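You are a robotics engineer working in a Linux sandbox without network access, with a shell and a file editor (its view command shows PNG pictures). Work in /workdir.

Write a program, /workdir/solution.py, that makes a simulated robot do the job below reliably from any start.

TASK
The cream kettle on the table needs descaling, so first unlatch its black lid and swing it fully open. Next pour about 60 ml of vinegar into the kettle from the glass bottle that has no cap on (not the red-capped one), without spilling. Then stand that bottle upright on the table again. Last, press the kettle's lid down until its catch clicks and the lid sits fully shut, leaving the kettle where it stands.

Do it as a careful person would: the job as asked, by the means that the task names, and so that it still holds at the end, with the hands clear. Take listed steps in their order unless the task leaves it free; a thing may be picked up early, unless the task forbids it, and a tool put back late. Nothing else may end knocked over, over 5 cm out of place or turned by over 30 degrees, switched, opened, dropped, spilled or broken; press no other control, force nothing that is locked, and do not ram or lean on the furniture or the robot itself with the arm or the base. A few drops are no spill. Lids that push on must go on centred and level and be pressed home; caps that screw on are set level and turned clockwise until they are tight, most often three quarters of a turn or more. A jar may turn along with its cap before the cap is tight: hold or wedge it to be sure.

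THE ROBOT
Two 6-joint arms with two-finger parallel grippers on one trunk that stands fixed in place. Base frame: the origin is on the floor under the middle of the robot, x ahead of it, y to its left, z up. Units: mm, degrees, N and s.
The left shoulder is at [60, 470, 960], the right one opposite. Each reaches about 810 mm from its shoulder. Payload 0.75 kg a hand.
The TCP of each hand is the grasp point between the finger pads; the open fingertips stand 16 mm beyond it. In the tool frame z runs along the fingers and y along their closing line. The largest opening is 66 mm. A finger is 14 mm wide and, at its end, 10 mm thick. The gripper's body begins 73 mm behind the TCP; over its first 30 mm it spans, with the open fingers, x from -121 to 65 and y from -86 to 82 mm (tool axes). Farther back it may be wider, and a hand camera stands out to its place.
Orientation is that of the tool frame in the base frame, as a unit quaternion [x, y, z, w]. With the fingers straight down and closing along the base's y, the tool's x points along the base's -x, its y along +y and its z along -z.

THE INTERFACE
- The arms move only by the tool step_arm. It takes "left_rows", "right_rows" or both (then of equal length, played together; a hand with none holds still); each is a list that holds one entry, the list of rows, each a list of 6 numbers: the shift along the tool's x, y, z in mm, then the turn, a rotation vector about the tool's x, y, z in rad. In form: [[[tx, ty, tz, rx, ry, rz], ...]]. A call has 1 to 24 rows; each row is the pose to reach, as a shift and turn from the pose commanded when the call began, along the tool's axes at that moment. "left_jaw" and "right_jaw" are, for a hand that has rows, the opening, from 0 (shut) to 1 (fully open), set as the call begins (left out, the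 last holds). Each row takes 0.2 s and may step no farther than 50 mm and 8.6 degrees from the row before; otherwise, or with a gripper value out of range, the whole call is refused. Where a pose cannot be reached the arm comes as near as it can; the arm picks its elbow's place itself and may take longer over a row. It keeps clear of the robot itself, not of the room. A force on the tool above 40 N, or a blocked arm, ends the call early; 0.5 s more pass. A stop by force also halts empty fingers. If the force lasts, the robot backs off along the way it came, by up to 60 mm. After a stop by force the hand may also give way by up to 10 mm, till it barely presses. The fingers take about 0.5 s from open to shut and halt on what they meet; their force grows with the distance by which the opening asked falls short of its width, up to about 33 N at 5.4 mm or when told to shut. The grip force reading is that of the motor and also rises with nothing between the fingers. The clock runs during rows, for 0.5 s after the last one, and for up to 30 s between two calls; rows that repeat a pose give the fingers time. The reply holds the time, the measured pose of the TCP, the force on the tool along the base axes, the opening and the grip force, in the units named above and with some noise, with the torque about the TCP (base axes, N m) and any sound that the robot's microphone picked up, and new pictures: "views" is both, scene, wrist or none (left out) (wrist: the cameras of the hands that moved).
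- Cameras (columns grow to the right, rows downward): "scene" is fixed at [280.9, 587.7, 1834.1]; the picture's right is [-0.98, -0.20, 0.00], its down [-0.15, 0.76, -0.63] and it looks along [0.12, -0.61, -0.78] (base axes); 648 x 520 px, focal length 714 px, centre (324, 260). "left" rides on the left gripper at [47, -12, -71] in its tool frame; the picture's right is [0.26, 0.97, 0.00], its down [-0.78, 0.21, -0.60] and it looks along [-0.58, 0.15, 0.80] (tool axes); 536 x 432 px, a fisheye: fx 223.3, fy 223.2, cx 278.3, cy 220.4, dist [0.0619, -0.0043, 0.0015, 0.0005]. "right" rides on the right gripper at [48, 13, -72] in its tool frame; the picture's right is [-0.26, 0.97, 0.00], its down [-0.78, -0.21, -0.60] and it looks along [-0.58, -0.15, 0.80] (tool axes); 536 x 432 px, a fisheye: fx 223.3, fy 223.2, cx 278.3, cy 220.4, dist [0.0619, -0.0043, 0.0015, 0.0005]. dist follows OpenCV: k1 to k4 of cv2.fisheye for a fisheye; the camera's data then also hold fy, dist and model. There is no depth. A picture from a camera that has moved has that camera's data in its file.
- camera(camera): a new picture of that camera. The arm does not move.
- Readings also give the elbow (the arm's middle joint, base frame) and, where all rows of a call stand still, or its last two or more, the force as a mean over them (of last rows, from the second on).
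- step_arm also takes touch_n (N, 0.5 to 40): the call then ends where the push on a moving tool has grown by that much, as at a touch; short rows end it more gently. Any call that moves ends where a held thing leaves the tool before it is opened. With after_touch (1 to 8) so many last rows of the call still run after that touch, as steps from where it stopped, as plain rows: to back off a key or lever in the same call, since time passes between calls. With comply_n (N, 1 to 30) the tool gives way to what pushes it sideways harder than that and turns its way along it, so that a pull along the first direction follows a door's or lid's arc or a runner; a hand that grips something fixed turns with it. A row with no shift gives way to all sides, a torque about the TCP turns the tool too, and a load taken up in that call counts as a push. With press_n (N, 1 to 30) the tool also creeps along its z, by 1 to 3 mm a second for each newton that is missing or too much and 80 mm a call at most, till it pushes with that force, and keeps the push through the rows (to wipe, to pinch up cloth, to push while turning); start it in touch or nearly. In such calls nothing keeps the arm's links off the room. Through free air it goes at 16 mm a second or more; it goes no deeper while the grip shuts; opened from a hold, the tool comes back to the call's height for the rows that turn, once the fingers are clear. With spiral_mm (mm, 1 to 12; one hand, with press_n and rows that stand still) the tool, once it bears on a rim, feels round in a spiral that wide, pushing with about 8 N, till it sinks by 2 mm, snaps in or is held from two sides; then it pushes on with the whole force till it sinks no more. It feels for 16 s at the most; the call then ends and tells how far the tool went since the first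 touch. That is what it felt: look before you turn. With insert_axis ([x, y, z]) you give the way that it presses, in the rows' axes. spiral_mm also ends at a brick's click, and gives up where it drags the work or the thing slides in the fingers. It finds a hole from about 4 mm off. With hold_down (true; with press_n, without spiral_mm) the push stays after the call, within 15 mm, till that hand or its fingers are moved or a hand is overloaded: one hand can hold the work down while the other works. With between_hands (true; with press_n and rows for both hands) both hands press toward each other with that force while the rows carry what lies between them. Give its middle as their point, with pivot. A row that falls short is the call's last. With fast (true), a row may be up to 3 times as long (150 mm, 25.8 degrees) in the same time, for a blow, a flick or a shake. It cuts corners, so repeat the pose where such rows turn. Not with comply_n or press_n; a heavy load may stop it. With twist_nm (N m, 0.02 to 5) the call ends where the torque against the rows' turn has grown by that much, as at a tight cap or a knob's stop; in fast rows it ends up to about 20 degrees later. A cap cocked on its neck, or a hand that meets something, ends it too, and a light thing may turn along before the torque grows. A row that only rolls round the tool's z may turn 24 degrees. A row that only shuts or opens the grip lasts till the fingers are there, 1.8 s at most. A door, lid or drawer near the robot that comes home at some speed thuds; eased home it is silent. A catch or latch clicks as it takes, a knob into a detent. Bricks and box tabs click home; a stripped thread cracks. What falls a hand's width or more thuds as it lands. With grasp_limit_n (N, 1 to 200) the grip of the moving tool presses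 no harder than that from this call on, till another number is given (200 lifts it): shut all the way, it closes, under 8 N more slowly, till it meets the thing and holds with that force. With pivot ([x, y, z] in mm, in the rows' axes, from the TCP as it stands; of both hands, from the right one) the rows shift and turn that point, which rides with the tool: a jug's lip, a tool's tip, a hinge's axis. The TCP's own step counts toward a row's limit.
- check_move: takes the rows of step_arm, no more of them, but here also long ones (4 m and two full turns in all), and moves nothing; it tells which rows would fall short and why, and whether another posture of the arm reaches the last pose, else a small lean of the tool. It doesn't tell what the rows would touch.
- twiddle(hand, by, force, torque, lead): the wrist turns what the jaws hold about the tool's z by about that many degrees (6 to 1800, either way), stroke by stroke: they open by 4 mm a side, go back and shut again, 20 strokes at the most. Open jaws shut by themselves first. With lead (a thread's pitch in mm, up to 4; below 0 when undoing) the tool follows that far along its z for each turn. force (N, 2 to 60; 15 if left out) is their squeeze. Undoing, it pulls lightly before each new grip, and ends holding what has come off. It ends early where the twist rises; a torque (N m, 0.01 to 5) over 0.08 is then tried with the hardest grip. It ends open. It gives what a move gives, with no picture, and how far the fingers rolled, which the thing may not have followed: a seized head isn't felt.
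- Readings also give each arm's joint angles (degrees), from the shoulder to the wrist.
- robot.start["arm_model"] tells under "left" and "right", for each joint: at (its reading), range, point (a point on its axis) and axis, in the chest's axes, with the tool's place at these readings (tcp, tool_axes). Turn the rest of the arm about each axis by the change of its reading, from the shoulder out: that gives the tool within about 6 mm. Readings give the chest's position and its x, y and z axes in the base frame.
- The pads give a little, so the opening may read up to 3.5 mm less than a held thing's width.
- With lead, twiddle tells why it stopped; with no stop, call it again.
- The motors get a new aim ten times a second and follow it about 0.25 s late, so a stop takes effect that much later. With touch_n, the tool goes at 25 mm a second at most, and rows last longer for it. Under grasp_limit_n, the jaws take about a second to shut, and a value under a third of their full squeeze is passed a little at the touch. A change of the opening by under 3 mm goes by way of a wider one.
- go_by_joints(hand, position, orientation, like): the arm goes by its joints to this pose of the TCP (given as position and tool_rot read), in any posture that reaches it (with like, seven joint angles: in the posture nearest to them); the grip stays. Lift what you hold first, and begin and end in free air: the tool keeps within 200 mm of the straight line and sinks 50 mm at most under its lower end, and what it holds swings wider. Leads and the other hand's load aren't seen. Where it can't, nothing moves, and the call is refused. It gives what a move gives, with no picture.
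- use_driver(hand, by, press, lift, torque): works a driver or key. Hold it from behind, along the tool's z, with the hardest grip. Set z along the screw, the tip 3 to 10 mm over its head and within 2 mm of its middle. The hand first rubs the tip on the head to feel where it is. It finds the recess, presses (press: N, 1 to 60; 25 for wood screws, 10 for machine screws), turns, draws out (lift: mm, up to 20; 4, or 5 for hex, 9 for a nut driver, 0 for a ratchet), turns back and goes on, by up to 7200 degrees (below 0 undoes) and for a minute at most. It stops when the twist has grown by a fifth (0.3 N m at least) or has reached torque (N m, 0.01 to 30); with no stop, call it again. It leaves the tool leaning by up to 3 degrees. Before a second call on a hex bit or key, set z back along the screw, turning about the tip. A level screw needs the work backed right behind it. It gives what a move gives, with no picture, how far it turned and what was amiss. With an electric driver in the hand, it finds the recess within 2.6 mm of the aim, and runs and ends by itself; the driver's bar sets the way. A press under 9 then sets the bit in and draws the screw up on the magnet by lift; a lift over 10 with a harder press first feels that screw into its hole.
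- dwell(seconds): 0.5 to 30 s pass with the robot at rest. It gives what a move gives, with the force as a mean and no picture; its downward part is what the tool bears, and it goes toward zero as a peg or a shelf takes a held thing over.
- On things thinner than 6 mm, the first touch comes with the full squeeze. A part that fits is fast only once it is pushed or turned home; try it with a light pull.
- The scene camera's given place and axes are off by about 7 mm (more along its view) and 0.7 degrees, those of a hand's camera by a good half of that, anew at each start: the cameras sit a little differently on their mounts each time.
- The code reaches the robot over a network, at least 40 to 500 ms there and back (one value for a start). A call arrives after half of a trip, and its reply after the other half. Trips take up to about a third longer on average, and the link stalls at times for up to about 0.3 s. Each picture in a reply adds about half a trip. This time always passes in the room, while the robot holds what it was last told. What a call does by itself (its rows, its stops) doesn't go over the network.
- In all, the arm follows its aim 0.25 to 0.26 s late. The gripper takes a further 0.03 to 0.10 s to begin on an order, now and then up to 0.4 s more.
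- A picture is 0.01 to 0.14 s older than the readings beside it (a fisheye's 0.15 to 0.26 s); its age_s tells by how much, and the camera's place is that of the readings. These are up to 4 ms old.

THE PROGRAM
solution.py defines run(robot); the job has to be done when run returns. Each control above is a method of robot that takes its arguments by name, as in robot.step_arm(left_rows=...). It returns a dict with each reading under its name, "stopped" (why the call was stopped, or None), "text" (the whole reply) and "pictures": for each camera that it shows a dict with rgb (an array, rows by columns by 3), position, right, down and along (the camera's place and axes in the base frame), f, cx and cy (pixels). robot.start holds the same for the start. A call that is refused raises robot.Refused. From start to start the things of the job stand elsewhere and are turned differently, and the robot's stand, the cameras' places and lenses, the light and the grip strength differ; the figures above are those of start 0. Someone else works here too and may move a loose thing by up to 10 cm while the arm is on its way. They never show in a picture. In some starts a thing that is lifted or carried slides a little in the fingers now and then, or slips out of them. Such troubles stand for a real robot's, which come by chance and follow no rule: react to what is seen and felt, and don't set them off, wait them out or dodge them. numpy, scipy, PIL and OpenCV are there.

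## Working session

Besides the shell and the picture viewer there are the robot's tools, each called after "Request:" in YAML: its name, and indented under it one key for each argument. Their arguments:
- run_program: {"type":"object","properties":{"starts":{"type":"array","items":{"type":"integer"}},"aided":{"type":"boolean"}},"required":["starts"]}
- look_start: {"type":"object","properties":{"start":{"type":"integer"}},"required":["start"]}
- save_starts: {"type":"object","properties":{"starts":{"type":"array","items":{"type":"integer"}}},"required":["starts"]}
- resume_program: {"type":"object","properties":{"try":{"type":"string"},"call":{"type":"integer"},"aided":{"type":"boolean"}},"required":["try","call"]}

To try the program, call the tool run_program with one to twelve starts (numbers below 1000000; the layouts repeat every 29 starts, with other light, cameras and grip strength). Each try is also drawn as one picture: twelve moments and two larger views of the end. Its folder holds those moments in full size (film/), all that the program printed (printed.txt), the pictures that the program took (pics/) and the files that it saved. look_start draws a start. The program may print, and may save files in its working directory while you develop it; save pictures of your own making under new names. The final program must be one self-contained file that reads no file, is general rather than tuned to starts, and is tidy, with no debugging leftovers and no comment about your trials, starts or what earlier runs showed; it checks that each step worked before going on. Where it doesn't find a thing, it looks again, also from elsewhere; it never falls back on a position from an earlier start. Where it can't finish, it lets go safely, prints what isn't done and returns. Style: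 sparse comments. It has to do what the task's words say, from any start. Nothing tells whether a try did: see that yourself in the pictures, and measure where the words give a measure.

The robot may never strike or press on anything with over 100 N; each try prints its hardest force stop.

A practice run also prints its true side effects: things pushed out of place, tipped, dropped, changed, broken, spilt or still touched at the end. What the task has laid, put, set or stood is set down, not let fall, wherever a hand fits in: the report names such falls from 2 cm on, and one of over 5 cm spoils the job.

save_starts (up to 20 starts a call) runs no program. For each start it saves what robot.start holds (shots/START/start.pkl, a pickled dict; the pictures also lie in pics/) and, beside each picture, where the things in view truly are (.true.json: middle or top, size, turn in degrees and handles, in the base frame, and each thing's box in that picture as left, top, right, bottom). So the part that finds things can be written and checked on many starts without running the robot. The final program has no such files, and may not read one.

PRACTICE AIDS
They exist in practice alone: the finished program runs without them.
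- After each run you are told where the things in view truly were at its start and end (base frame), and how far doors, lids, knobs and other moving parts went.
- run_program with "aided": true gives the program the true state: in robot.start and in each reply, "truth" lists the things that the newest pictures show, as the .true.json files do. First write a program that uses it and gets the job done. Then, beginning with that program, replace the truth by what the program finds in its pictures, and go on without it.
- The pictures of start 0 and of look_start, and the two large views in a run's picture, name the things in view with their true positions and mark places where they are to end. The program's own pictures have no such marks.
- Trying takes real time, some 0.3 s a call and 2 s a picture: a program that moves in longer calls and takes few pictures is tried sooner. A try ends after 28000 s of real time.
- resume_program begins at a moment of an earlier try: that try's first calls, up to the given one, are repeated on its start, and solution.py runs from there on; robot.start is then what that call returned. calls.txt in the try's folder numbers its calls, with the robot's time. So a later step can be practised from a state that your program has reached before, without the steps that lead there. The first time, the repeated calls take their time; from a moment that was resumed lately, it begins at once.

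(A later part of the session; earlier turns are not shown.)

```bash
cd /workdir && sed -n 620,1130p solution.py
```

```text
# ---- Finding the things anywhere on the table ----

REGION = np.array([[200.0, -540.0], [740.0, 450.0]])
SCENE_ERROR, HAND_ERROR = [5, 5, 9, 0.5, 0.5, 0.5], [8, 8, 8, 3, 3, 3]
LEAST, LIKELY, SURE, CLEAR = 0.15, 0.25, 0.33, 0.45
FULL, GRIP_HEIGHT = 80.5, 75.0


def merit(fit):
    return fit.merit if fit else -1.0


def body_error(view):
    return SCENE_ERROR if view.dist is None else HAND_ERROR


def find_kettle(view, region=REGION):
    """With its lid shut or open. The shut outline, being nearly round, serves to find the likely places."""
    fits = []
    for p, _ in scan(view, Kettle, 0.0, *region, TABLE, 7.5, 4, 4):
        for lid in (0.0, OPEN):
            turns = [(scan(view, Kettle, lid, p - 45, p + 44, TABLE, 4.5, 3, 1, yaw), yaw) for yaw in range(0, 360, 15)]
            for _, place, yaw in sorted([(-best[0][1], tuple(best[0][0]), yaw) for best, yaw in turns if best])[:2]:
                fits.append(Fit(view, Kettle, pose(turn(UP, yaw), place), lid, body_error(view) + [15, 15, 10, 0]).refine())
        if any(fit.merit > CLEAR for fit in fits):
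            break
    best = max(fits, key=merit, default=None)
    return best and Fit(view, Kettle, best.place, best.setting0, body_error(view) + [4, 4, 6, 0]).search()


def lid_seen(fit, expected):
    """Shut or open, by the edges that only one of the two states has. The expected state wins when in doubt,
    and when the place of the open lid is out of view."""
    view, clear = fit.view, []
    for deg in (0.0, OPEN):
        E = Fit(view, Kettle, fit.start, deg, fit.spread, [*fit.x[:9], 0]).outline()
        x, y, z = apply(inv(lid_frame(deg)), E[:, :3]).T
        own = x < 35 if deg else (z > 203) | (x < -36) & (np.abs(y) < 30)
        E = moved(fit.in_camera(fit.x), E[own & E[:, 9:12].any(1)])
        weight = E[:, WEIGHT] * view.shows(view.pixels(E[:, :3]))
        clear.append(weight @ view.nearest_edges(E, 4, Kettle.contrast)[2] / (weight.sum() + 2) if len(E) else 0)
    bar = max(0.25, clear[0] - 0.12) if expected else max(0.42, clear[0] + 0.12)
    return expected if weight.sum() < 6 else OPEN * (clear[1] > bar)


def capped(fit):
    top = np.vstack([circle(r, z, 6)[0] for r in (4, 10) for z in (172, 180)])
    uv = fit.view.pixels(apply(fit.in_camera(fit.x), top))
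    rgb = sample(fit.view.smooth, uv[None])[0][fit.view.shows(uv)]
    return np.sum(rgb[:, 0] > 1.5 * rgb[:, 1:].max(1) + 10) > 5


def find_bottle(view, level=FULL, region=REGION):
    fits = [Fit(view, Bottle, pose(p=p), level, body_error(view) + [8, 8, 0, 3]).refine((4, 3, 3, 2, 2))
            for p, _ in scan(view, Bottle, level, *region, TABLE, 3, 2, 8)]
    return max((fit for fit in fits if not capped(fit)), key=merit, default=None)


def find_held_bottle(view, load, opening):
    """The bottle's pose in the hand, as that hand's own camera sees it. It can slide down and swivel, but not rise."""
    def best(starts):
        fits = [Fit(view, Bottle, view.body @ held, -1, [6, 1, 3, 1, 3, 1, 0, 0, 0, 0]).search(3, 2500) for held in starts]
        return max((fit for fit in fits if inv(fit.held)[2, 3] > GRIP_HEIGHT - 6), key=merit, default=None)

    slides = (0, 17, 34)
    if opening < 50:
        # The fingers have slid up to where the bottle is as narrow as their opening.
        z, r = np.array(Bottle.wall[:0:-1]).T
        load, slides = load @ shift(0, 0, inv(load)[2, 3] - min(np.interp(opening / 2, r, z) + 6, 156)), (-16, 0, 16)
    fit = best(shift(mm, 0, 0) @ load for mm in slides)
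    if merit(fit) < SURE + 0.03 or opening < 50:
        fit = max(fit, best(nudge([mm, 0, 0, 0, deg, 0]) @ load for mm in slides for deg in (-24, -12, 12, 24)), key=merit)
    fit = fit and (best([fit.held]) or fit)
    return fit.held if merit(fit) > LIKELY else load


def find_raised_bottle(view, B):
    """The errors of both arms add up here, so the search starts from several places round B."""
    view = view.about(B @ shift(0, 0, 90), view.body @ view.mount)
    return max((Fit(view, RaisedBottle, B, -1, [16, 16, 16, 3.5, 3.5, 0, 0, 0, 0, 0], np.pad(start, (0, 7))).search(4, 4000)
                for start in 18 * np.array([0 * UP, X, -X, Y, -Y, UP, -UP])), key=merit)


def vinegar_level(fit):
    """The height of the vinegar, from the rim of its blue-tinted surface; None where that is unclear."""
    view, T, levels = fit.view, fit.in_camera(fit.x), np.arange(10, 100, 0.5)
    rgb, near = cv2.GaussianBlur(view.rgb, (0, 0), 0.8) + 12, bearing(inv(T)[:3, 3])
    blueness = np.log(rgb[..., 1:].mean(2) / rgb[..., 0])

    def along(radius, middle):
        arcs = circle(radius, 0, 24, middle - 60, middle + 60)[0] + levels[:, None, None] * UP
        return sample(blueness, view.pixels(apply(T, arcs)))

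    plain = np.median([along(40, near), along(40, near + 180), along(20, near + 180)])
    front, back = (along(Bottle.bore, middle) - plain for middle in (near, near + 180))
    label = np.convolve(np.median(front[(levels > 42) & (levels < 76)], 0) < -0.05, [1, 1, 1], 'same') > 0
    front, back = np.clip([front, back], 0, 0.08) / 0.08
    steps = ((front[8:] - front[:-8]) * ~label + back[:-8] - back[8:]).mean(1)
    peak = np.abs(np.arange(len(steps)) - steps.argmax()) < 14
    if steps.max() > max(0.3, 1.6 * steps[~peak].max()):
        return np.average(levels[4:-4], weights=np.maximum(steps - 0.6 * steps.max(), 0) * peak)


# ---- Driving an arm ----

class Trouble(Exception):
    pass


class Overload(Trouble):
    pass


class Astray(Trouble):
    pass


class Unseen(Trouble):
    pass


class Arm:
    """Moves so that the readings, not the commands, follow a path: it allows for sag and joint friction."""

    def __init__(self, robot, side):
        self.robot, self.side, self.heard = robot, side, ''
        self.read(robot.start)
        self.aim, self.home = self.at.copy(), self.q.copy()
        self.trim, self.drag = np.zeros(6), np.zeros(6)
        pic = robot.start['pictures'][side]
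        self.given = inv(self.at) @ View(pic).body
        self.lens = hand_view(pic, self.at, fit_mount(side, pic, self.opening), self.opening)

    def read(self, reply):
        side = self.side
        self.at = pose(Rotation.from_quat(reply[side + '_tool_rot']).as_matrix(), reply[side + '_position'])
        q = np.delete(reply[side + '_joint angles'], 2) * SIGNS[side]
        self.q = nearest(postures(side, self.at, -3) + [q + 0.5], q)
        self.opening = reply[side + '_opening']
        self.heard += reply['text']

    def send(self, aims, opening=None, **options):
        rows = []
        for T in aims:
            rows += line(rows[-1] if rows else self.aim, T, 48, 8.3)[:-1] + [T]
        if opening is not None:
            options[self.side + '_jaw'] = min(opening / 66, 1.0)
        for i in range(0, len(rows), 24):
            steps = [inv(self.aim) @ T for T in rows[i:i + 24]]
            options[self.side + '_rows'] = [[[float(v) for v in (*D[:3, 3], *rotvec(D[:3, :3]))] for D in steps]]
            try:
                reply = self.robot.step_arm(**options)
            except self.robot.Refused as refusal:
                raise Trouble(refusal)
            self.read(reply)
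            self.aim, why = rows[i:i + 24][-1], reply['stopped']
            if why or 'out of reach' in reply['text']:
                self.aim = self.at.copy()
                kind = Astray if not why else Overload if 'force' in why else Trouble
                raise kind(why or 'the %s arm fell short' % self.side)

    def aims_along(self, qs, pace):
        """The more the arm is stretched, the more its friction reads as force, and the shorter its steps."""
        aims, last = [], self.q
        before = nearest(postures(self.side, self.aim, -3) + [self.q + 3], self.q)
        for q in qs:
            self.drag, last = np.clip(self.drag + (q - last) / 0.3, -1, 1), q
            out = np.linalg.norm((forward(self.side, q)[2] - SHOULDER[self.side])[:2])
            friction, sag = np.array([0.05, 0.0021 * out, 0.35, 0.1, 0.25, 0.1]), 0.004 * (out - 150)
            ahead = np.clip(q + self.trim + friction * self.drag - [0, sag, 0, 0, 0, 0], LOW + 0.5, HIGH - 0.5)
            count = 1 + int(np.abs(ahead - before)[1:3].max() / (pace * np.interp(q[2], [52, 80], [1.7, 7])))
            aims += [forward(self.side, step)[0] for step in np.linspace(before, ahead, count + 1)[1:]]
            before = ahead
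        return aims + aims[-1:]

    def run(self, qs, learn=0.5, **options):
        """Follow a path of joint angles; after a stop by force, go on more slowly."""
        for pace in (1.0, 0.5, 0.25):
            try:
                self.send(self.aims_along(qs, pace), **options)
                break
            except Overload:
                if pace < 0.3:
                    raise
                qs = qs[np.abs(qs - self.q).max(1).argmin():]
                qs = np.vstack([timed([self.q, qs[0]], 0.4), qs])
        self.trim = np.clip(self.trim + learn * np.clip(qs[-1] - self.q, -1.5, 1.5), -4, 4)

    def glide(self, path, **options):
        qs = [self.q]
        for T in path:
            exact = follow(self.side, [T], qs[-1], jump=30)
            qs.append(compromise(self.side, T, qs[-1]) if exact is None else exact[0])
            if np.any(np.array(gap(forward(self.side, qs[-1])[0], T)) > [8, 30]):
                raise Astray('the %s arm cannot follow its path' % self.side)
        self.run(np.array(qs[1:]), **options)

    def move(self, T, mm=22.0, within=None):
        self.glide(line(self.at, T, mm, 5))
        for _ in range(4 if within else 0):
            if gap(self.at, T)[0] > within:
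                self.glide([T])

    def relax(self):
        """Aim at the middle of the friction's dead band, so that the hand does not spring when it lets go."""
        self.drag = np.zeros(6)
        with contextlib.suppress(Astray, Overload):
            self.run(self.q[None], learn=0)

    def grip(self, opening, force=200):
        for _ in range(2):
            with contextlib.suppress(Astray):
                return self.send([self.aim] * (5 if opening else 8), opening, grasp_limit_n=force)

    def look(self):
        reply = self.robot.camera(camera=self.side)
        pic, self.heard = reply['pictures'][self.side], self.heard + reply['text']
        return hand_view(pic, View(pic).body @ inv(self.given), self.lens.mount, self.opening)


# ---- Keeping clear ----

def block(lo, hi, step=20):
    axes = [np.linspace(a, b, math.ceil((b - a) / step) + 1) for a, b in zip(lo, hi)]
    P = np.stack(np.meshgrid(*axes, indexing='ij'), -1).reshape(-1, 3)
    return P[((P == lo) | (P == hi)).sum(1) > 1]


def balls(points, radius=0.0):
    return np.column_stack([points, np.broadcast_to(radius, len(points))])


def carried(T, S):
    return balls(apply(T, S[:, :3]), S[:, 3])


def finger_balls(opening):
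    return balls([[3 + k * (5.2 + 0.3 * (16 - max(z, -40))), s * (opening / 2 + out * (6 + 0.3 * (16 - z))), z]
                  for z in (16, 4, -10, -25, -40, -60) for k in (-1, 1) for s in (-1, 1) for out in (0, 1)])


PALM = balls(np.vstack([block((-30, -86, -103), (30, 86, -73)), block((30, -30, -100), (65, 30, -64)),
                        block((-121, -22, -125), (-75, 22, -76)), block((-75, -14, -135), (-30, 14, -100))]))
OPEN_FINGERS = finger_balls(66)
POT = np.array([[0, 79], [30, 79], [190, 60], [196, 60.0]])
DOME = np.array([[194, 59], [199, 58], [204.5, 45], [207.6, 30], [209, 15.0]])
GLASS = np.array([[0, 29], [105, 29], [150, 14], [183, 16.0]])
GLASS_BALLS = balls(np.outer([15, 45, 75, 100, 125, 150, 171], UP), [31, 31, 31, 30, 25, 16, 17])


def to_plate(P):
    return np.maximum(to_revolved(P, DOME), -43 - P[:, 0])


def limbs(side, q):
    """The tool's pose, and balls round the upper arm, the forearm and the wrist."""
    T, elbow, wrist = forward(side, q)
    chain = [np.linspace(SHOULDER[side], elbow, 6)[1:], np.linspace(elbow, wrist, 8)[1:],
             apply(T, [[0, 0, -165], [0, 0, -130]])]
    return T, balls(np.vstack(chain), 42.0)


def bare_arm(side, q):
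    T, links = limbs(side, q)
    return np.vstack([links, carried(T, PALM[::3]), carried(T, OPEN_FINGERS[::3])])


def between(S, others):
    return (cdist(S[:, :3], others[:, :3]) - S[:, 3:] - others[:, 3]).min()


def to_pot(P):
    handle = to_polyline(P, [[55, 0, 180], [108, 0, 177], [121, 0, 160], [126, 0, 65], [107, 0, 45], [75, 0, 37]]) - 13
    spout = to_polyline(P, [[-45, -25, 186], [-73, 0, 188], [-45, 25, 186]]) - 9
    switch = to_polyline(P, [[35, -66, 22], [56, -106, 22]]) - 18
    return np.min([to_revolved(P, POT), handle, spout, switch], 0)


class Thing:
    """place is where it stands; seen is where the readings of the arm that last looked put it."""

    def __init__(self, shape, setting):
        self.shape, self.setting = shape, setting
        self.place = self.seen = shift(2000, 0, TABLE)


class World:
    def __init__(self, lenses):
        self.kettle, self.bottle = Thing(Kettle, 0.0), Thing(Bottle, FULL)
        self.lenses, self.holder, self.load = lenses, None, None

    def room(self, S, lid=None, ignore=''):
        """The least distance from these balls to the table, the clutter at its back and the things."""
        P, far = S[:, :3], max(self.kettle.place[0, 3], self.bottle.place[0, 3]) + 130
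        d = [P[:, 2] - TABLE - 15 * (P[:, 0] < 220), np.maximum(far - P[:, 0], P[:, 2] - TABLE - 130), P[:, 0] + 100]
        if not self.holder and ignore != 'bottle':
            d.append(to_revolved(apply(inv(self.bottle.place), P), GLASS))
        d, P = np.min(d, 0), apply(inv(self.kettle.place), P)
        near = np.linalg.norm(P - [20, 0, 160], axis=1) < 260
        if near.any():
            on_lid = apply(inv(lid_frame(self.kettle.setting if lid is None else lid)), P[near])
            lid_parts = [to_plate(on_lid), np.linalg.norm(on_lid - KNOB, axis=1) - 12] if ignore != 'lid' else []
            d[near] = np.min([d[near], to_pot(P[near])] + lid_parts, 0)
        return (d - S[:, 3]).min()

    def whole_arm(self, side, q):
        load = [carried(forward(side, q)[0] @ self.load, GLASS_BALLS + [0, 0, 0, 10])] if self.holder == side else []
        return np.vstack([bare_arm(side, q)] + load)

    def arm_room(self, side, q, others=None, lid=None, fingers=True):
        """The room round an arm and its load."""
        T, links = limbs(side, q)
        palm = carried(T, PALM)
        S = [links, palm] + [carried(T, OPEN_FINGERS)] * fingers
        if self.holder == side:
            S.append(carried(T @ self.load, GLASS_BALLS))
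        S, own = np.vstack(S), between(palm, links[:11]) + 15
        return min(self.room(S, lid), own if own < 15 else 200, 200 if others is None else between(S, others) - 15)


# ---- Planning ----

REACH, SWING = 598.0, 86.0
KNOB_OPENING, KNOB_GRIP = 48.0, 12.0
SCATTER = np.array([18, 18, 22, 35, 30, 35])


def leaned(side, T, reach=REACH):
    """The pose, turned about the fingertips as far as it takes to bring the wrist within reach."""
    tip, length = apply(T, [0, 0, 9]), HAND + 9
    way = SHOULDER[side] - tip
    allowed = (way @ way + length ** 2 - reach ** 2) / (2 * np.linalg.norm(way) * length)
    over = math.degrees(math.acos(np.clip(-T[:3, 2] @ norm(way), -1, 1)) - math.acos(np.clip(allowed, -1, 1)))
    return T if over <= 0 else pose(p=tip) @ pose(turn(np.cross(way, T[:3, 2]), over)) @ pose(p=-tip) @ T


def tracks(side, path):
    """The ways in which an arm can follow a path, each with a cost for coming near its limits."""
    for q in postures(side, path[0], 2):
        qs = follow(side, path, q, 2, 45)
        if qs is not None:
            spare, bend = min((qs - LOW).min(), (HIGH - qs).min()), np.abs(qs[:, 4]).min()
            yield qs, max(0, 12 - spare) * 1.5 + max(0, 20 - bend) + np.abs(np.diff(qs, axis=0)).max() / 10


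def cheapest(options, judge, enough=12):
    """Options come with a least cost; judge yields (further cost, plan) pairs. Returns (cost, plan) or None."""
    best, found = None, 0
    for cost, option in sorted(options, key=lambda o: o[0]):
        if best and (cost >= best[0] or found >= enough):
            break
        for more, plan in judge(option):
            found += 1
            if not best or cost + more < best[0]:
                best = cost + more, plan
    return best


def route(world, side, q0, q1, others):
    """Corners of a free way between two postures. A held bottle stays about upright."""
    ends = [(forward(side, q)[0], world.arm_room(side, q, others) - 3) for q in (q0, q1)]

    def free(corners, wanted):
        qs = timed(corners)
        for i in np.argsort(np.abs(np.arange(len(qs)) - len(qs) / 2) % 4, kind='stable'):
            T = forward(side, qs[i])[0]
            if world.holder == side and (T @ world.load)[2, 2] < min(0.8, (ends[0][0] @ world.load)[2, 2] - 0.03):
                return False
            if world.arm_room(side, qs[i], others) < min([wanted] + [room + 0.2 * gap(T, E)[0] for E, room in ends]):
                return False
        return True

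    def raised(q, mm):
        near = postures(side, leaned(side, shift(0, 0, mm) @ forward(side, q)[0], 580))
        return [nearest(near, q)] if near else []

    def explored(wanted):
        """Grow ways out from both ends till two of them meet, then cut their corners."""
        trees = [[q0]], [[q1]]
        for i in range(700):
            goal = np.clip(rng.normal(q0 + rng.uniform() * (q1 - q0), 2 * SCATTER), *limits)
            way = min(trees[i % 2], key=lambda way: np.abs((goal - way[-1]) / JOINT_STEP).max())
            q = way[-1] + (goal - way[-1]) / max(1, np.abs((goal - way[-1]) / JOINT_STEP).max() / 4)
            if abs(q[4]) > 10 and free([way[-1], q], wanted):
                trees[i % 2].append(way + [q])
                rest = min(trees[1 - i % 2], key=lambda way: np.abs((q - way[-1]) / JOINT_STEP).max())
                if free([q, rest[-1]], wanted):
                    left, corners = (way + [q] + rest[::-1])[::-1 if i % 2 else 1], [q0]
                    while len(left) > 1:
                        left = left[next((k for k in range(len(left) - 1, 1, -1) if free([left[0], left[k]], wanted)), 1):]
                        corners.append(left[0])
                    return corners

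    rng, limits = np.random.default_rng(0), (LOW + [8, 8, 25, 8, 8, 8], HIGH - 8)
    ways = [[q0, q1]] + [[q0] + raised(q0, a) + raised(q1, b) + [q1] for a in (0, 50, 100, 170) for b in (0, 50, 100, 170)]
    for _ in range(250):
        scatter = rng.uniform(0.3, 1.3) * SCATTER
        vias = [q0 + u * (q1 - q0) + rng.normal(size=6) * scatter - [0, 8, 0, 0, 0, 0]
                for u in np.sort(rng.uniform(size=rng.integers(1, 3)))]
        ways.append([q0] + [np.clip(q, *limits) for q in vias] + [q1])
    ways = sorted((way for way in ways if all(abs(q[4]) > 10 for q in way[1:-1])), key=lambda way: len(timed(way)))
    for wanted in (45, 27, 15):
        corners = next((way for way in ways if free(way, wanted)), None) or wanted < 45 and explored(wanted)
        if corners:
            return corners
    raise Astray('no free way for the %s arm' % side)


def knob_grasp(azimuth, dip, roll):
    return pose(tool_axes(azimuth, dip, roll), KNOB) @ shift(-3, 0, -9)


def at_knob(side, K, grasp, lid, back=0.0, reach=REACH):
    return leaned(side, leaned(side, K @ lid_frame(lid) @ grasp, reach) @ shift(0, 0, -back), reach)


def plan_lid(world, start, avoid, choices=None):
    """Which arm takes the knob, and how: (cost, (side, (azimuth, dip, roll), postures from 80 mm short of it on))."""
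    K, end = world.kettle.place, SWING if start < 40 else 0.0
    stages = [(start, 80), (start, 35)] + [(a, 0) for a in np.linspace(start, end, 8)] + [(end, 35), (end, 70)]
    fingers = finger_balls(26)
    options = []
    for side, how in choices or [(side, (azimuth, dip, roll)) for side in SHOULDER for azimuth in range(0, 360, 10)
                                 for dip in (15, 20, 25, 30, 40, 50, 60, 70, 80, 90) for roll in (0, 180)]:
        G = knob_grasp(*how)
        lean = max(gap(K @ lid_frame(a) @ G, at_knob(side, K, G, a, 0, REACH - 12))[1] for a in (0, SWING / 2, SWING))
        if lean < 28:
            options.append((lean + max(0, 40 - how[1]) * 0.2 + 6 * (how[1] < 50 and how[2] == 0), (side, how)))

    def judge(option):
        side, G = option[0], knob_grasp(*option[1])
        path = [at_knob(side, K, G, lid, back, REACH - 12) for lid, back in stages]
        tried = sum(np.linalg.norm(path[0][:3, 3] - place) < 30 for place in avoid)
        for qs, cost in tracks(side, path):
            room = over_lid = 200
            for (lid, _), T, q in zip(stages, path, qs):
                room = min(room, world.arm_room(side, q, lid=lid, fingers=False),
                           world.room(carried(T, OPEN_FINGERS), lid, 'lid'))
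                over_lid = min(over_lid, to_plate(apply(inv(K @ lid_frame(lid)) @ T, fingers[:, :3])).min())
                if room < 7 or over_lid < -3:
                    break
            else:
                strain = np.ptp(qs[:, 3]) / 8 + max(0, 50 - qs[:, 2].min()) / 3
                yield cost + max(0, 20 - room) + 2 * max(0, 3 - over_lid) + strain + 20 * tried, (*option, qs)

    return cheapest(options, judge, 60)


def at_bottle(B, azimuth, back=0.0):
    return B @ pose(tool_axes(azimuth - bearing(B[:3, 0]), 12), [0, 0, GRIP_HEIGHT]) @ shift(-3, 0, 6 - back)


def plan_pick(world, side):
    """(cost, (azimuth, posture 100 mm short of the bottle))."""
    B = world.bottle.place
    ahead = bearing(B[:3, 3] - SHOULDER[side])

    def judge(azimuth):
        path = [shift(0, 0, up) @ at_bottle(B, azimuth, back)
                for up, back in ((0, 100), (0, 65), (0, 30), (0, 0), (40, 0), (80, 0))]
        if all(leaned(side, T, REACH - 15) is T for T in path):
            for qs, cost in tracks(side, path):
                arms = [np.vstack([links, carried(T, PALM), carried(T, OPEN_FINGERS)])
                        for T, links in (limbs(side, q) for q in qs)]
                room = min(world.room(S, ignore='bottle') for S in arms)
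                if room > 8:
                    yield cost + max(0, 30 - room) + abs(qs[3, 3]) / 20, (azimuth, qs[0])

    return cheapest([(abs(off) / 10, ahead + off) for off in range(-80, 81, 10)], judge, 40)


def pouring(K, load, how, tilt):
    """The tool's pose for a tilt of the bottle. It lies on that side of the kettle, at that height, spun so far."""
    side, spin, height = how
    own = load @ pose(turn(UP, bearing(inv(load)[:3, 2]) - spin))
    away = max(0.0, 1 - tilt / 70)
    middle = heading(side) * (20 + 183 - GRIP_HEIGHT + 35 * away) + UP * (height + 20 * away)
    return K @ pose(turn(UP, side) @ turn(Y, -tilt), middle) @ shift(0, 0, -GRIP_HEIGHT) @ inv(own)


def plan_pour(world, side, like, avoid):
    """(cost, (how, postures from upright to tipped)). Low pours cost least, from a bent arm and a level hand
    that does not hide the bottle from the other hand."""
    K, load, tilts = world.kettle.place, world.load, (0, 15, 30, 45, 60, 75, 92)
    hand = np.vstack([PALM, OPEN_FINGERS, carried(load, GLASS_BALLS), balls(np.outer([-130, -165, -200], UP), 42)])
    options = [(0.3 * (height - 240) + 0.5 * abs(abs(spin) - 90) + 8 * (spin * SHOULDER[side][1] < 0), (at, spin, height))
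               for at in range(0, 360, 10) for spin in (-120, -105, -90, -75, 75, 90, 105, 120)
               for height in range(240, 361, 10)]

    def judge(how):
        last = pouring(K, load, how, tilts[-1])
        if leaned(side, last, REACH - 15) is not last or world.room(carried(last, hand)) < 16:
            return
        path = [pouring(K, load, how, tilt) for tilt in tilts]
        if all(leaned(side, T, REACH - 15) is T for T in path):
            for qs, cost in tracks(side, path):
                room = min(min(world.arm_room(side, q) for q in qs), min(world.room(carried(T, hand)) for T in path))
                if room >= 16 and np.abs(qs[:, 4]).min() > 16:
                    strain = max(0, 62 - qs[:, 2].min()) + np.abs(qs[0] - like).sum() / 150
                    tried = sum(np.abs(qs[0] - q).max() < 25 for q in avoid)
                    yield cost + 0.8 * max(0, 24 - room) + strain + 20 * tried, (how, qs)

    return cheapest(options, judge, 80)


def plan_view(world, side, sights, frame, others, distance, elevation, azimuths, avoid, like=np.zeros(6)):
    """A posture from which a hand has a free line to the sights, and has them and the frame in its picture.
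    The azimuths, from the sights to the camera, come with their costs; avoid lists hand places that saw badly."""
    frame, lens = np.vstack([sights, frame]), world.lenses[side]
    target = (frame.min(0) + frame.max(0)) / 2
    between_fingers = turn(X, -7 * np.sign(lens.mount[1, 3]))
```

```bash
cd /workdir && sed -n 1130,1733p solution.py
```

```text
    between_fingers = turn(X, -7 * np.sign(lens.mount[1, 3]))

    def judge(option):
        azimuth, rise, aside, roll = option
        R = tool_axes(azimuth + 180, rise, roll)
        eye = target - distance * R[:, 2]
        T = pose(R @ between_fingers @ turn(Y, aside), eye) @ shift(*-lens.mount[:3, 3])
        cut = 1 - lens.shows(lens.pixels(apply(inv(T @ lens.mount), frame))).mean()
        for q in postures(side, T, 6) if cut < 0.3 and leaned(side, T) is T else []:
            room = world.arm_room(side, q, others)
            if room > 35:
                rays = np.linspace(sights, eye, 16)[2:-2].transpose(1, 0, 2)
                hidden = np.mean([min(world.room(balls(ray)), between(balls(ray), others) - 10) < 0 for ray in rays])
                strain = np.abs(q - like)[3::2].sum() / 60 + 0.5 * max(0, 15 - abs(q[4]))
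                tried = sum(np.linalg.norm(T[:3, 3] - place) < 80 for place in avoid)
                yield 40 * (hidden + cut) + 0.3 * max(0, 55 - room) + strain + 20 * tried, q

    return cheapest([(cost + 0.3 * abs(off) + abs(aside - 11) / 10, (azimuth, elevation + off, aside, roll))
                     for cost, azimuth in azimuths for off in (-14, -7, 0, 7, 14) for aside in (1, 9, 17, 25)
                     for roll in (0, 90, 180, -90)], judge, 60)


def plan_lid_watch(world, side, watcher, qs, avoid):
    """A posture from which the other hand sees the kettle from the side while its lid swings."""
    K = world.kettle.place
    lids = np.vstack([apply(K @ lid_frame(lid), [[-35, 0, 199], [10, 0, 209]]) for lid in (0, 40, OPEN)])
    frame = apply(K, np.vstack([circle(100, -10, 8)[0], circle(80, 190, 6)[0], [[140, 0, 170], [50, 0, 320]]]))
    return plan_view(world, watcher, np.vstack([lids, apply(K, [[0, 0, 60]])]), frame,
                     np.vstack([bare_arm(side, q) for q in qs[::2]]), 340, 24,
                     [(14 * (heading(azimuth) @ K[:3, 0] + 0.3) ** 2, azimuth) for azimuth in range(0, 360, 15)], avoid)


def bottle_frame(B):
    """Points round a bottle, with room for its being elsewhere than read."""
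    return apply(B, np.vstack([circle(55, -40, 6)[0], circle(55, 105, 6)[0], circle(35, 195, 6)[0]]))


def plan_overlook(world, side, azimuth, q, others, avoid):
    """A posture from which the hand that is to take the bottle looks down on it."""
    B = world.bottle.place
    return plan_view(world, side, apply(B, [[0, 0, 185]]), bottle_frame(B), others, 250, 46,
                     [(abs(off) / 15, azimuth + 180 + off) for off in range(-60, 61, 15)], avoid, q)


def plan_watch(world, side, watcher, how, qs, avoid):
    """A posture from which the other hand sees the bottle and the kettle together all through a pour."""
    K = world.kettle.place
    upright, tipped = (pouring(K, world.load, how, tilt) @ world.load for tilt in (0, 77))
    sights = np.vstack([apply(tipped, np.outer([20, 110, 140, 165, 183], UP)), apply(K, [[0, 0, 215]])])
    frame = np.vstack([bottle_frame(upright)[6::2], bottle_frame(tipped)[6:],
                       apply(K, circle(60, 190, 6)[0]), apply(K @ lid_frame(OPEN), [KNOB, [-40, 0, 197]])])
    return plan_view(world, watcher, sights, frame, np.vstack([bare_arm(side, q) for q in qs[::2]]), 310, 28,
                     [(8 * abs(heading(azimuth) @ tipped[:3, 2]), azimuth) for azimuth in range(0, 360, 15)], avoid)


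def plan_gauge(world, side, watcher, avoid):
    """(cost, (posture that holds the bottle up, posture from which the other hand looks at the vinegar))."""
    sign = 1 if side == 'right' else -1

    def judge(option):
        place, azimuth = option
        B = pose(turn(UP, azimuth - bearing(inv(world.load)[:3, 2])), place)
        T = B @ inv(world.load)
        for q in postures(side, T, 6) if leaned(side, T) is T else []:
            if world.arm_room(side, q) > 35 and abs(q[4]) > 12 and abs(q[3]) < 100:
                view = plan_view(world, watcher, apply(B, circle(12, 62, 4)[0]), bottle_frame(B), bare_arm(side, q),
                                 220, 42, [(abs(off - 15) / 6, azimuth + sign * off) for off in range(0, 61, 15)], avoid)
                if view:
                    yield view[0], (q, view[1])

    return cheapest([(abs(x - 400) / 40 + abs(y - 150) / 30 + abs(z - 160) / 40,
                      (np.array([x, -sign * y, TABLE + z]), sign * azimuth))
                     for x in (260, 330, 400, 470) for y in (90, 150, 210, 270) for z in (110, 160, 210, 260)
                     for azimuth in (35, 55, 75)], judge, 6)


# ---- The job ----

WANTED_ML, ML_PER_MM = 60.0, math.pi * Bottle.bore ** 2 / 1000
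ML_PER_DEGREE, FIRST_TILT, LAST_TILT = 15.8, 82.8, 93.0
NEAR, FAR = [4, 4, 4, 1.5, 1.5, 1.5, 0, 0, 0], [11, 11, 11, 3, 3, 3, 0, 0, 0]


def need(plan, what):
    if not plan:
        raise Trouble('cannot reach ' + what)
    return plan


def slide(before, after):
    """The slide and turn between the flat pads that lead from one pose in the hand to another."""
    D = after @ inv(before)
    return np.r_[D[:3, 3], np.degrees(rotvec(D[:3, :3]))] * [1, 0, 1, 0, 1, 0]


class Job:
    def __init__(self, robot):
        self.robot, self.arms = robot, {side: Arm(robot, side) for side in SHOULDER}
        self.world = World({side: arm.lens for side, arm in self.arms.items()})
        self.kettle, self.bottle = self.world.kettle, self.world.bottle
        self.located = self.opened = self.gauged = self.dry = self.shut = self.parked = self.upset = False
        self.standing, self.full, self.poured, self.due, self.pours, self.tilts = True, None, 0.0, 0.0, 0, []
        self.pour_plan = self.gauge_plan = self.aimed = self.watched = self.hinge = self.busy = None
        self.stood = self.unladen = self.gripped = None
        self.way_back, self.poor_views, self.poor_grasps, self.poor_pours = [], [], [], []

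    def other(self, arm):
        return self.arms['left' if arm.side == 'right' else 'right']

    def others(self, arm):
        return self.world.whole_arm(self.other(arm).side, self.other(arm).q)

    def go(self, arm, q, **options):
        for last_try in (False, False, True):
            if not options and np.abs(q - arm.q).max() < 2:
                return
            qs = timed(route(self.world, arm.side, arm.q, q, self.others(arm)))
            with contextlib.suppress(() if last_try else Astray):
                return arm.run(qs, **options)

    def park(self):
        for arm in sorted(self.arms.values(), key=lambda arm: -arm.at[2, 3]):
            if arm.side != self.world.holder:
                self.go(arm, arm.home)

    # Looking

    def scene(self):
        """The fixed camera's picture, less what the arms hide."""
        view = View(self.robot.camera(camera='scene')['pictures']['scene'])
        for side, arm in self.arms.items():
            view.hide(self.world.whole_arm(side, arm.q))
        return view

    def views(self):
        """Pictures of the table, from more and more places."""
        yield self.scene()
        for x, y, z, azimuth, dip in ((300, 330, 1240, 35, 65), (330, 130, 1220, 50, 55), (200, 200, 1220, 10, 55)):
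            for arm in self.arms.values():
                sign = 1 if arm.side == 'left' else -1
                if not self.world.holder or arm.side != self.world.holder and y > 300:
                    self.go(arm, postures(arm.side, pose(tool_axes(-sign * azimuth, dip), [x, sign * y, z]))[0])
                    yield arm.look()
                    self.go(arm, arm.home)
            yield self.scene()

    def locate(self):
        missing = [self.kettle] + [self.bottle] * (not self.world.holder)
        for view in self.views():
            for thing in missing[:]:
                if thing is self.kettle:
                    fit = find_kettle(view)
                else:
                    fit = find_bottle(view, thing.setting)
                    if merit(fit) < SURE:
                        fit = max(fit, *(find_bottle(view, thing.setting - less) for less in (9, 18, 27)), key=merit)
                if merit(fit) > SURE:
                    thing.place = fit.place
                    thing.setting = lid_seen(fit, thing.setting) if thing is self.kettle else fit.setting0
                    missing.remove(thing)
            if not missing:
                self.located, self.standing = True, not self.world.holder
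                return self.park()
        raise Trouble('cannot find the ' + missing[0].shape.name)

    def unseen(self, arm, what):
        """Note the place as a poor one to look from, and drop the plan that led there."""
        self.poor_views.append(arm.at[:3, 3])
        if self.gauged:
            self.pour_plan = None
        else:
            self.gauge_plan = None
        return Unseen('the %s hand cannot see the %s' % (arm.side, what))

    def sight(self, arm, thing, vouched=False):
        """The first look from a new posture. The thing may have been moved, unless the other hand has just seen it."""
        view, is_kettle = arm.look(), thing is self.kettle
        fit = Fit(view, thing.shape, thing.place, thing.setting, HAND_ERROR + [14, 14, 1.5 * is_kettle, 0]).search(6, 9000)
        if fit.merit < CLEAR and not vouched:
            around = thing.place[:2, 3] + [[-135], [135]]
            fit = max(fit, find_kettle(view, around) if is_kettle else find_bottle(view, thing.setting, around), key=merit)
        if fit.merit < (LEAST if vouched else LIKELY if is_kettle else SURE):
            raise self.unseen(arm, thing.shape.name)
        thing.place, thing.seen = fit.place, view.body @ fit.held
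        if is_kettle and not vouched and lid_seen(fit, thing.setting) != thing.setting:
            thing.setting = OPEN - thing.setting
            raise Trouble('the lid is not as it was left')
        if not is_kettle and capped(fit):
            raise Trouble('that bottle has a cap on')

    def still_there(self, arm, thing):
        before = thing.place
        self.sight(arm, thing)
        return gap(before, thing.place)[0] < 45

    def track(self, arm, thing, far=False):
        """Look again at a thing whose place is nearly known; far is for a first look after a long move."""
        view, places = arm.look(), [thing.seen]
        if far:
            places.append(view.body @ Fit(view, thing.shape, thing.seen, thing.setting, [*FAR, 0]).search(8, 12000).held)
        fit = max((Fit(view, thing.shape, place, thing.setting, [*NEAR, 0]).search() for place in places), key=merit)
        if fit.merit < (LEAST if thing is self.kettle else 0.3):
            raise Trouble('lost sight of the ' + thing.shape.name)
        thing.seen = view.body @ fit.held

    def close_in(self, arm, thing, target, stops):
        """Approach along the fingers, looking at each stop; target gives the pose so far short of the thing."""
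        self.busy = arm
        for back in stops:
            arm.move(target(back), 10 if back < 30 else 20, within=1.5 if back < 30 else 3)
            self.track(arm, thing)
        if gap(arm.at, target(0))[0] > 2:
            arm.move(target(0), 8, within=2)

    def back_off(self, arm, opening, mm):
        if arm.opening < opening - 2:
            arm.relax()
            arm.grip(opening)
        for step in (35, mm - 35):
            arm.move(leaned(arm.side, arm.at @ shift(0, 0, -step)), 12)
        self.busy = None

    # The lid

    def take_knob(self):
        """One hand takes the knob while the other watches the kettle."""
        world, kettle = self.world, self.kettle
        for _ in range(5):
            cost, (side, how, qs) = need(plan_lid(world, kettle.setting, self.poor_grasps), 'the knob')
            arm, watcher = self.arms[side], self.other(self.arms[side])
            self.park()
            self.go(watcher, need(plan_lid_watch(world, side, watcher.side, qs, self.poor_views), 'a view of the lid')[1])
            if not self.still_there(watcher, kettle):
                continue
            self.poor_grasps.append(forward(side, qs[0])[0][:3, 3])
            self.go(arm, qs[0], opening=KNOB_OPENING)
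            if not self.still_there(watcher, kettle):
                continue
            self.watched = kettle.seen
            self.sight(arm, kettle, vouched=True)
            plan = plan_lid(world, kettle.setting, [], [(side, how)])
            if plan and plan[0] < cost + 8:
                break
        else:
            raise Trouble('no steady way to the knob')
        # The open lid falls at a nudge, so the fingers keep farther from it.
        grasp = shift(0, 0, 2.5 * (kettle.setting > 40)) @ knob_grasp(*how)
        self.close_in(arm, kettle, lambda back: at_knob(side, kettle.seen, grasp, kettle.setting, back), (45, 22, 0))
        arm.grip(0, KNOB_GRIP)
        if not 17 < arm.opening < 28:
            raise Trouble('missed the knob')
        return arm, grasp

    def watch_lid(self, watcher, lid, held=True):
        """The lid's angle as the watching hand sees it now; also notes where the hinge is. Let go, it is open or shut."""
        view, spread = watcher.look(), [3, 3, 2, 1, 1, 2.5, 0, 0, 0, 4]
        view = view.about(self.watched @ shift(0, 0, 80), view.body @ view.mount)
        fit = Fit(view, Kettle, self.watched, lid, spread).search()
        if not held and lid_seen(fit, lid) != lid:
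            fit = Fit(view, Kettle, self.watched, OPEN - lid, spread).search()
        if fit.merit < LIKELY:
            raise self.unseen(watcher, 'lid')
        pot = Fit(view, Pot, self.watched, fit.setting0, spread, fit.x).refine((4, 3, 3, 2, 2))
        self.hinge = apply(inv(self.watched) @ view.body @ pot.held, HINGE)
        return fit.setting

    def swing(self, arm, grasp, end):
        """Carry the knob round the hinge. The readings drift on the way, so each step starts from what is seen."""
        kettle, lid = self.kettle, self.kettle.setting
        knob = apply(inv(arm.at) @ kettle.seen @ lid_frame(lid), KNOB)
        offset = inv(at_knob(arm.side, kettle.seen, grasp, lid)) @ arm.at
        self.watch_lid(self.other(arm), lid)
        rest = self.hinge
        for _ in range(13):
            lid, gained = kettle.setting, kettle.setting - lid
            if lid > OPEN - (7 if gained < 2 else 1.5) if end > 40 else lid < 3.5:
                return
            K = shift(*apply(arm.at, knob) - apply(kettle.seen @ lid_frame(lid), KNOB)) @ kettle.seen
            steps, path = math.ceil(abs(end - lid) / 13), []
            dragged = (self.hinge - rest) * (steps > 1)
            for s in np.linspace(0, 1, 7)[1:]:
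                deg = lid + s * (end - lid) / steps
                R = (at_knob(arm.side, K, grasp, deg) @ offset)[:3, :3]
                path.append(leaned(arm.side, pose(R, apply(K, apply(lid_frame(deg), KNOB) - 0.5 * s * dragged) - R @ knob)))
            arm.glide(path, learn=0)
            meant = np.clip(deg, 0, OPEN)
            seen = self.watch_lid(self.other(arm), meant)
            kettle.setting = min(seen, meant + 2) if end > 40 else max(seen, meant - 2)
            if arm.opening < 12 or abs(seen - meant) > 20:
                break
        raise Trouble('the lid does not follow the hand')

    def let_go_of_knob(self, arm, lid):
        """Returns the lid's angle as seen afterwards. A finger caught under the knob would drag the kettle along."""
        arm.relax()
        for force in (5, 2) if lid else ():
            arm.grip(0, force)
        start, rest = arm.at, self.hinge
        for opening, aside in ((56, 0), (66, 9), (66, -9)):
            arm.grip(opening)
            for back in (0, 28)[not aside:]:
                arm.move(leaned(arm.side, start @ shift(0, aside, -back)), 8)
            with contextlib.suppress(Unseen):
                self.watch_lid(self.other(arm), lid, held=False)
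                if np.linalg.norm(self.hinge - rest) < 10:
                    break
            arm.move(start, 8)
        self.back_off(arm, opening, 45)
        lid = self.watch_lid(self.other(arm), lid, held=False)
        self.kettle.setting, self.located = OPEN * (lid > 40), False
        return lid

    def open_lid(self):
        arm, grasp = self.take_knob()
        self.swing(arm, grasp, SWING)
        arm.heard = ''
        if self.let_go_of_knob(arm, OPEN) < OPEN - 8 or 'click' in arm.heard:
            raise Trouble('the lid did not stay open')
        self.opened, self.poor_grasps = True, []
        self.park()

    def shut_lid(self):
        arm, grasp = self.take_knob()
        arm.heard, was_open = '', self.kettle.setting > 40
        self.swing(arm, grasp, -1.0)
        rest = arm.aim
        with contextlib.suppress(Overload):
            for depth in range(1, 13 if was_open else 7):
                clicked = 'click' in arm.heard
                arm.send([shift(0, 0, -3 * depth) @ rest] * 2)
                if clicked and depth >= 3:
                    break
        if self.let_go_of_knob(arm, 0.0) > 3 or was_open and 'click' not in arm.heard:
            raise Trouble('the catch did not take')
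        self.shut = True

    # The bottle

    def take_bottle(self):
        world, bottle = self.world, self.bottle
        for _ in range(4):
            side = 'right' if plan_pick(world, 'right') else 'left'
            arm = self.arms[side]
            azimuth, q = need(plan_pick(world, side), 'the bottle')[1]
            above = plan_overlook(world, side, azimuth, q, self.others(arm), self.poor_views)
            self.go(arm, need(above, 'a view of the bottle')[1], opening=66)
            if self.still_there(arm, bottle):
                break
        azimuth, q = need(plan_pick(world, side), 'the bottle')[1]
        self.go(arm, q)
        self.track(arm, bottle, far=True)
        self.close_in(arm, bottle, lambda back: at_bottle(bottle.seen, azimuth, back), (65, 40, 25, 12))
        arm.grip(0)
        if not 52 < arm.opening < 62:
            raise Trouble('missed the bottle')
        world.load, world.holder = find_held_bottle(arm.look(), inv(arm.at) @ bottle.seen, arm.opening), side
        self.stood, self.unladen, self.gripped = arm.at @ world.load, (arm.trim.copy(), arm.q), (world.load, arm.opening)
        self.gauge_plan = self.aimed = self.busy = None
        self.standing = False
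        arm.trim += [0, -0.6, 0, 0, -0.3, 0]
        arm.move(shift(0, 0, 70) @ arm.at, 8)
        self.slid(arm)

    def slid(self, arm):
        """See whether the bottle has slid in the fingers, and allow for it."""
        if arm.opening < 20:
            raise Trouble('the bottle has left the fingers')
        change = slide(self.world.load, find_held_bottle(arm.look(), self.world.load, arm.opening))
        if np.linalg.norm(change / [5, 1, 3, 1, 2.5, 1]) > 1:
            self.world.load, self.gauge_plan = nudge(change) @ self.world.load, None
            return True

    def barely_held(self):
        return self.arms[self.world.holder].opening < self.gripped[1] - 3

    def needs_new_grip(self):
        slid = np.abs(slide(self.gripped[0], self.world.load))[::2]
        return self.barely_held() or self.gauged and np.any(slid > [15, 10, 10])

    def read_level(self, arm, watcher):
        """Hold the bottle upright before the other hand's camera."""
        world = self.world
        for _ in range(3):
            self.gauge_plan = self.gauge_plan or plan_gauge(world, arm.side, watcher.side, self.poor_views)
            holding, watching = need(self.gauge_plan, 'a view of the vinegar')[1]
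            self.go(arm, holding)
            if not self.slid(arm):
                break
        self.go(watcher, watching)
        fit = find_raised_bottle(watcher.look(), arm.at @ world.load)
        return vinegar_level(fit) if fit.merit > CLEAR else None

    def gauge(self):
        """See how much has left the bottle. A level that comes as a surprise needs a second view to confirm it."""
        arm, doubted = self.arms[self.world.holder], []
        watcher, last = self.other(arm), (self.full or FULL) - self.poured / ML_PER_MM
        for _ in range(4):
            level = self.read_level(arm, watcher)
            if level and (not self.full or level < last + 6):
                likely = 0.4 * self.due - 2.5 < last - level < (32 if self.full else 2.5)
                if likely or any(abs(level - other) < 2 for other in doubted):
                    break
                doubted.append(level)
            trouble = self.unseen(watcher, 'vinegar')
        else:
            raise trouble
        self.full, self.bottle.setting, self.gauged = self.full or level, level, True
        self.poured, self.dry = (self.full - level) * ML_PER_MM, last - level < 1

    def take_aim(self, arm, watcher):
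        """The other hand sees the bottle and the kettle together, which tells where the kettle is for this arm."""
        view, K, B = watcher.look(), self.kettle.place, arm.at @ self.world.load
        kettle = Fit(view, Kettle, self.watched, OPEN, [*NEAR, 0]).search()
        expected = K @ inv(self.aimed) @ B
        view = view.about(expected @ shift(0, 0, 120), K @ inv(kettle.in_camera(kettle.x)))
        bottle = Fit(view, Bottle, expected, -1, [9, 9, 9, 2.5, 2.5, 0, 0, 0, 0, 0]).search()
        if min(kettle.merit, bottle.merit) < LIKELY:
            raise self.unseen(watcher, 'bottle over the kettle')
        return B @ inv(view.body @ bottle.held) @ K

    def get_ready_to_pour(self, arm, watcher):
        """Post the other hand, see that the kettle is where the plan has it, and bring the bottle beside it."""
        world, kettle = self.world, self.kettle
        for _ in range(4):
            if not self.pour_plan or self.pour_plan[0] is not arm:
                how, qs = need(plan_pour(world, arm.side, arm.q, self.poor_pours), 'the kettle with the bottle')[1]
                watch = plan_watch(world, arm.side, watcher.side, how, qs, self.poor_views)
                self.pour_plan = arm, how, qs[0], need(watch, 'a view of the kettle')[1], kettle.place
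                self.aimed, self.tilts = None, []
            _, how, q, watching, planned = self.pour_plan
            self.go(watcher, watching)
            place, seen = kettle.place, self.watched
            self.sight(watcher, kettle)
            self.watched = kettle.seen
            if self.aimed is not None and gap(seen, kettle.seen)[0] < 7:
                kettle.place = place
                break
            self.aimed = None
            if gap(planned, kettle.place)[0] < 20:
                break
            self.pour_plan = None
        else:
            raise Trouble('the kettle does not stay put')
        self.go(arm, q)
        return how

    def next_tilt(self, fresh):
        """A fresh aim may be off, so its first tilt errs on the dry side. A dry tilt is followed by a larger step."""
        if not self.tilts:
            return FIRST_TILT
        more = (WANTED_ML + 0.5 - self.poured) / ML_PER_DEGREE
        return max(FIRST_TILT, max(self.tilts) + more - 1.3) if fresh else self.tilts[-1] + more + 0.35 * self.dry

    def pour(self):
        """Tip the bottle a little farther than last time, and let it run till it stops."""
        world, arm = self.world, self.arms[self.world.holder]
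        watcher = self.other(arm)
        how, fresh = self.get_ready_to_pour(arm, watcher), self.aimed is None
        if fresh:
            self.aimed = self.kettle.place

        def tip(start, end, step, **options):
            tilts = np.linspace(start, end, math.ceil(abs(end - start) / step) + 1)[1:]
            arm.glide([pouring(self.aimed, world.load, how, tilt) for tilt in tilts], **options)
            self.way_back.append(arm.q)
            return math.degrees(math.acos(min(1, (inv(self.aimed) @ arm.at @ world.load)[2, 2])))

        def aim():
            self.slid(arm)
            seen, lip = self.take_aim(arm, watcher), arm.at @ world.load @ shift(0, 0, 183)
            miss = (lip - self.aimed @ inv(seen) @ lip)[:3, 3]
            # Once pouring has begun the angles stay as they are, for each dose builds on the last one's tilt.
            self.aimed = seen if fresh else shift(*miss * np.clip(np.linalg.norm(miss) / 6 - 1, 0, 1)) @ self.aimed

        if fresh:
            aim()
        arm.move(pouring(self.aimed, world.load, how, 0), 10)
        self.way_back = [arm.q]
        tip(0, 30, 5)
        tip(30, 55, 5)
        aim()
        tip(55, 72, 3)
        tip(72, 77, 2)
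        aim()
        tip(76, 77, 1)
        goal, asked = self.next_tilt(fresh), 77
        self.gauged, self.pours = False, self.pours + 1
        self.due = max(0, goal - max(self.tilts, default=goal)) * ML_PER_DEGREE / ML_PER_MM
        for more in (-2.5, -1.5, *np.arange(-0.9, 1, 0.25)):
            self.tilts.append(tip(asked, goal + more, 0.5, learn=0.5 * (more < -2)))
            asked = goal + more
            if self.tilts[-1] > goal - 0.2:
                break
        self.robot.dwell(seconds=5)
        tip(asked, 74, 2)
        tip(74, 0, 5)
        self.way_back = []

    def try_pour(self):
        """A way of pouring that the arm cannot keep to is not tried again."""
        try:
            self.pour()
        except (Astray, Overload):
            if self.pour_plan:
                self.poor_pours.append(self.pour_plan[2])
            self.pour_plan = None
            raise

    def stand_bottle(self):
        """Bring the bottle back to where it stood, and lower it till the hand no longer follows."""
        world, arm = self.world, self.arms[self.world.holder]
        trim, q = self.unladen
        self.park()
        self.slid(arm)
        x, y, height = (arm.at @ world.load - self.stood)[:3, 3]
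        if math.hypot(x, y) < 30 and height < 25:
            down = shift(x, y, 0) @ self.stood @ inv(world.load)
        else:
            height = 35 if self.barely_held() else 20
            above = postures(arm.side, shift(0, 0, height + 40) @ self.stood @ inv(world.load))
            self.go(arm, nearest(need(above, 'the place of the bottle'), q))
            self.slid(arm)
            down = self.stood @ inv(world.load)
            arm.move(shift(0, 0, height + 12) @ down, 10, within=3)
        arm.move(shift(0, 0, height) @ down, 4)
        for asked in np.arange(height - 3, -70, -3):
            arm.glide([shift(0, 0, asked) @ down], learn=0)
            reached = arm.at[2, 3] - down[2, 3]
            if reached - asked > 6 + min(max(0, reached - 4) / 2, 7):
                break
        else:
            raise Trouble('the bottle does not come to stand')
        self.bottle.seen, self.busy, world.holder, arm.trim = arm.at @ world.load, arm, None, trim
        self.back_off(arm, 66, 90)
        self.track(arm, self.bottle, far=True)
        self.standing, self.located = True, False
        self.park()

    # The whole

    def enough(self):
        return self.gauged and self.poured > WANTED_ML - 6 - max(0, self.pours - 4)

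    def recover(self):
        """Right the bottle or let go, and clear the view."""
        world, way, self.way_back = self.world, self.way_back[::-1], []
        self.located = False
        if world.holder:
            self.arms[world.holder].read(self.robot.dwell(seconds=1))
        if world.holder and self.arms[world.holder].opening < 20:
            self.busy, world.holder = self.arms[world.holder], None
        elif way:
            arm = self.arms[world.holder]
            start = np.abs(np.array(way) - arm.q).max(1).argmin()
            arm.run(timed([arm.q] + way[start + 1:] + way[-1:], 0.6))
        if self.busy:
            arm, self.busy = self.busy, None
            self.back_off(arm, 66, 80)
        self.kettle.setting = OPEN * (self.kettle.setting > 75)
        self.park()
        self.upset = False

    def leave(self):
        self.park()
        self.parked = True

    def next_step(self):
        if self.upset:
            return self.recover
        if self.shut or self.gauged and not self.enough() and (self.pours >= 10 or max(self.tilts, default=0) > LAST_TILT):
            return None
        if not self.located:
            return self.locate
        if not self.world.holder:
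            return self.shut_lid if self.enough() else self.open_lid if self.kettle.setting < 40 else self.take_bottle
        if self.enough() or self.kettle.setting < 40 or self.needs_new_grip():
            return self.stand_bottle
        return self.try_pour if self.gauged else self.gauge

    def last_step(self):
        if self.upset:
            return self.recover
        return self.stand_bottle if self.world.holder else None if self.parked else self.leave

    def work(self, choose, patience):
        while patience and choose():
            try:
                choose()()
            except Trouble as trouble:
                print('Trouble:', trouble)
                self.upset, patience = True, patience - 1

    def undone(self):
        checks = {'opening the lid': self.opened or self.pours, 'pouring (%.0f ml measured)' % self.poured: self.enough(),
                  'standing the bottle': self.standing, 'shutting the lid': self.shut, 'clearing the hands': self.parked}
        return [what for what, done in checks.items() if not done]


def run(robot):
    job = Job(robot)
    job.work(job.next_step, 10)
    job.work(job.last_step, 4)
    undone = job.undone()
    print('Not done: ' + ', '.join(undone) if undone else 'Done; poured about %.0f ml.' % job.poured)
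```

```bash
cd /workdir && cat runs/033_start203/printed.txt; grep -n -i -E "stop|force" runs/033_start203/calls.txt | cut -c1-260 | head -20; wc -l runs/033_start203/calls.txt
```

```text
Trouble: stopped in row 3 (left hand): the force on the tool passed its limit at 40 N (the readings are from after the stop); the commanded pose is now the measured one
Done; poured about 61 ml.
241 runs/033_start203/calls.txt
```

```bash
cd /workdir && head -c 1500 runs/033_start203/calls.txt; echo; cut -c1-170 runs/033_start203/calls.txt | sed -n 1,241p | awk 'NR<=241' | cut -c1-120 | head -250 | column -c 240 | head -130
```

```text
1 1.5 s camera
2 32.5 s step_arm
3 32.5 s camera
4 40.2 s step_arm
5 45.0 s step_arm
6 45.0 s camera
7 47.0 s camera
8 50.4 s step_arm
9 50.5 s camera
10 53.5 s step_arm
11 53.5 s camera
12 56.6 s step_arm
13 57.6 s step_arm
14 58.6 s step_arm
15 58.7 s camera
16 61.1 s step_arm
17 62.0 s step_arm
18 66.0 s step_arm
19 66.1 s camera
20 69.8 s step_arm
21 69.9 s camera
22 73.5 s step_arm
23 73.8 s camera
24 77.6 s step_arm
25 77.7 s camera
26 81.5 s step_arm
27 81.5 s camera
28 85.4 s step_arm
29 85.5 s camera
30 89.5 s step_arm
31 89.6 s camera
32 94.2 s step_arm
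33 94.3 s camera
34 98.0 s step_arm
35 98.1 s camera
36 102.0 s step_arm
37 102.1 s camera
38 104.7 s step_arm
39 106.9 s step_arm
40 107.9 s step_arm
41 109.1 s step_arm
42 111.7 s step_arm
43 113.3 s step_arm
44 114.9 s step_arm
45 120.7 s step_arm
46 126.1 s step_arm
47 129.2 s step_arm
48 134.6 s step_arm
49 134.7 s camera
50 149.3 s step_arm
51 149.4 s camera
52 156.8 s step_arm
53 156.9 s camera
54 159.7 s step_arm
55 160.7 s step_arm
56 161.7 s step_arm
57 162.7 s step_arm
58 162.7 s camera
59 164.8 s step_arm
60 164.8 s camera
61 166.8 s step_arm
62 167.8 s step_arm
63 167.9 s camera
64 169.8 s step_arm
65 170.8 s step_arm
66 171.7 s step_arm
67 172.7 s step_arm
68 172.8 s camera
69 174.8 s step_arm
70 175.8 s step_arm
71 178.2 s step_arm
72 178.3 s camera
73 182.7 s step_arm
74 182.8 s camera
75 190.9 s step_arm
76 191.0 s camera
77 198.4 s step_arm
78 201.8 s step_arm
79 201.9 s camera
80 214.9 s step_arm
8bash: column: command not found
```

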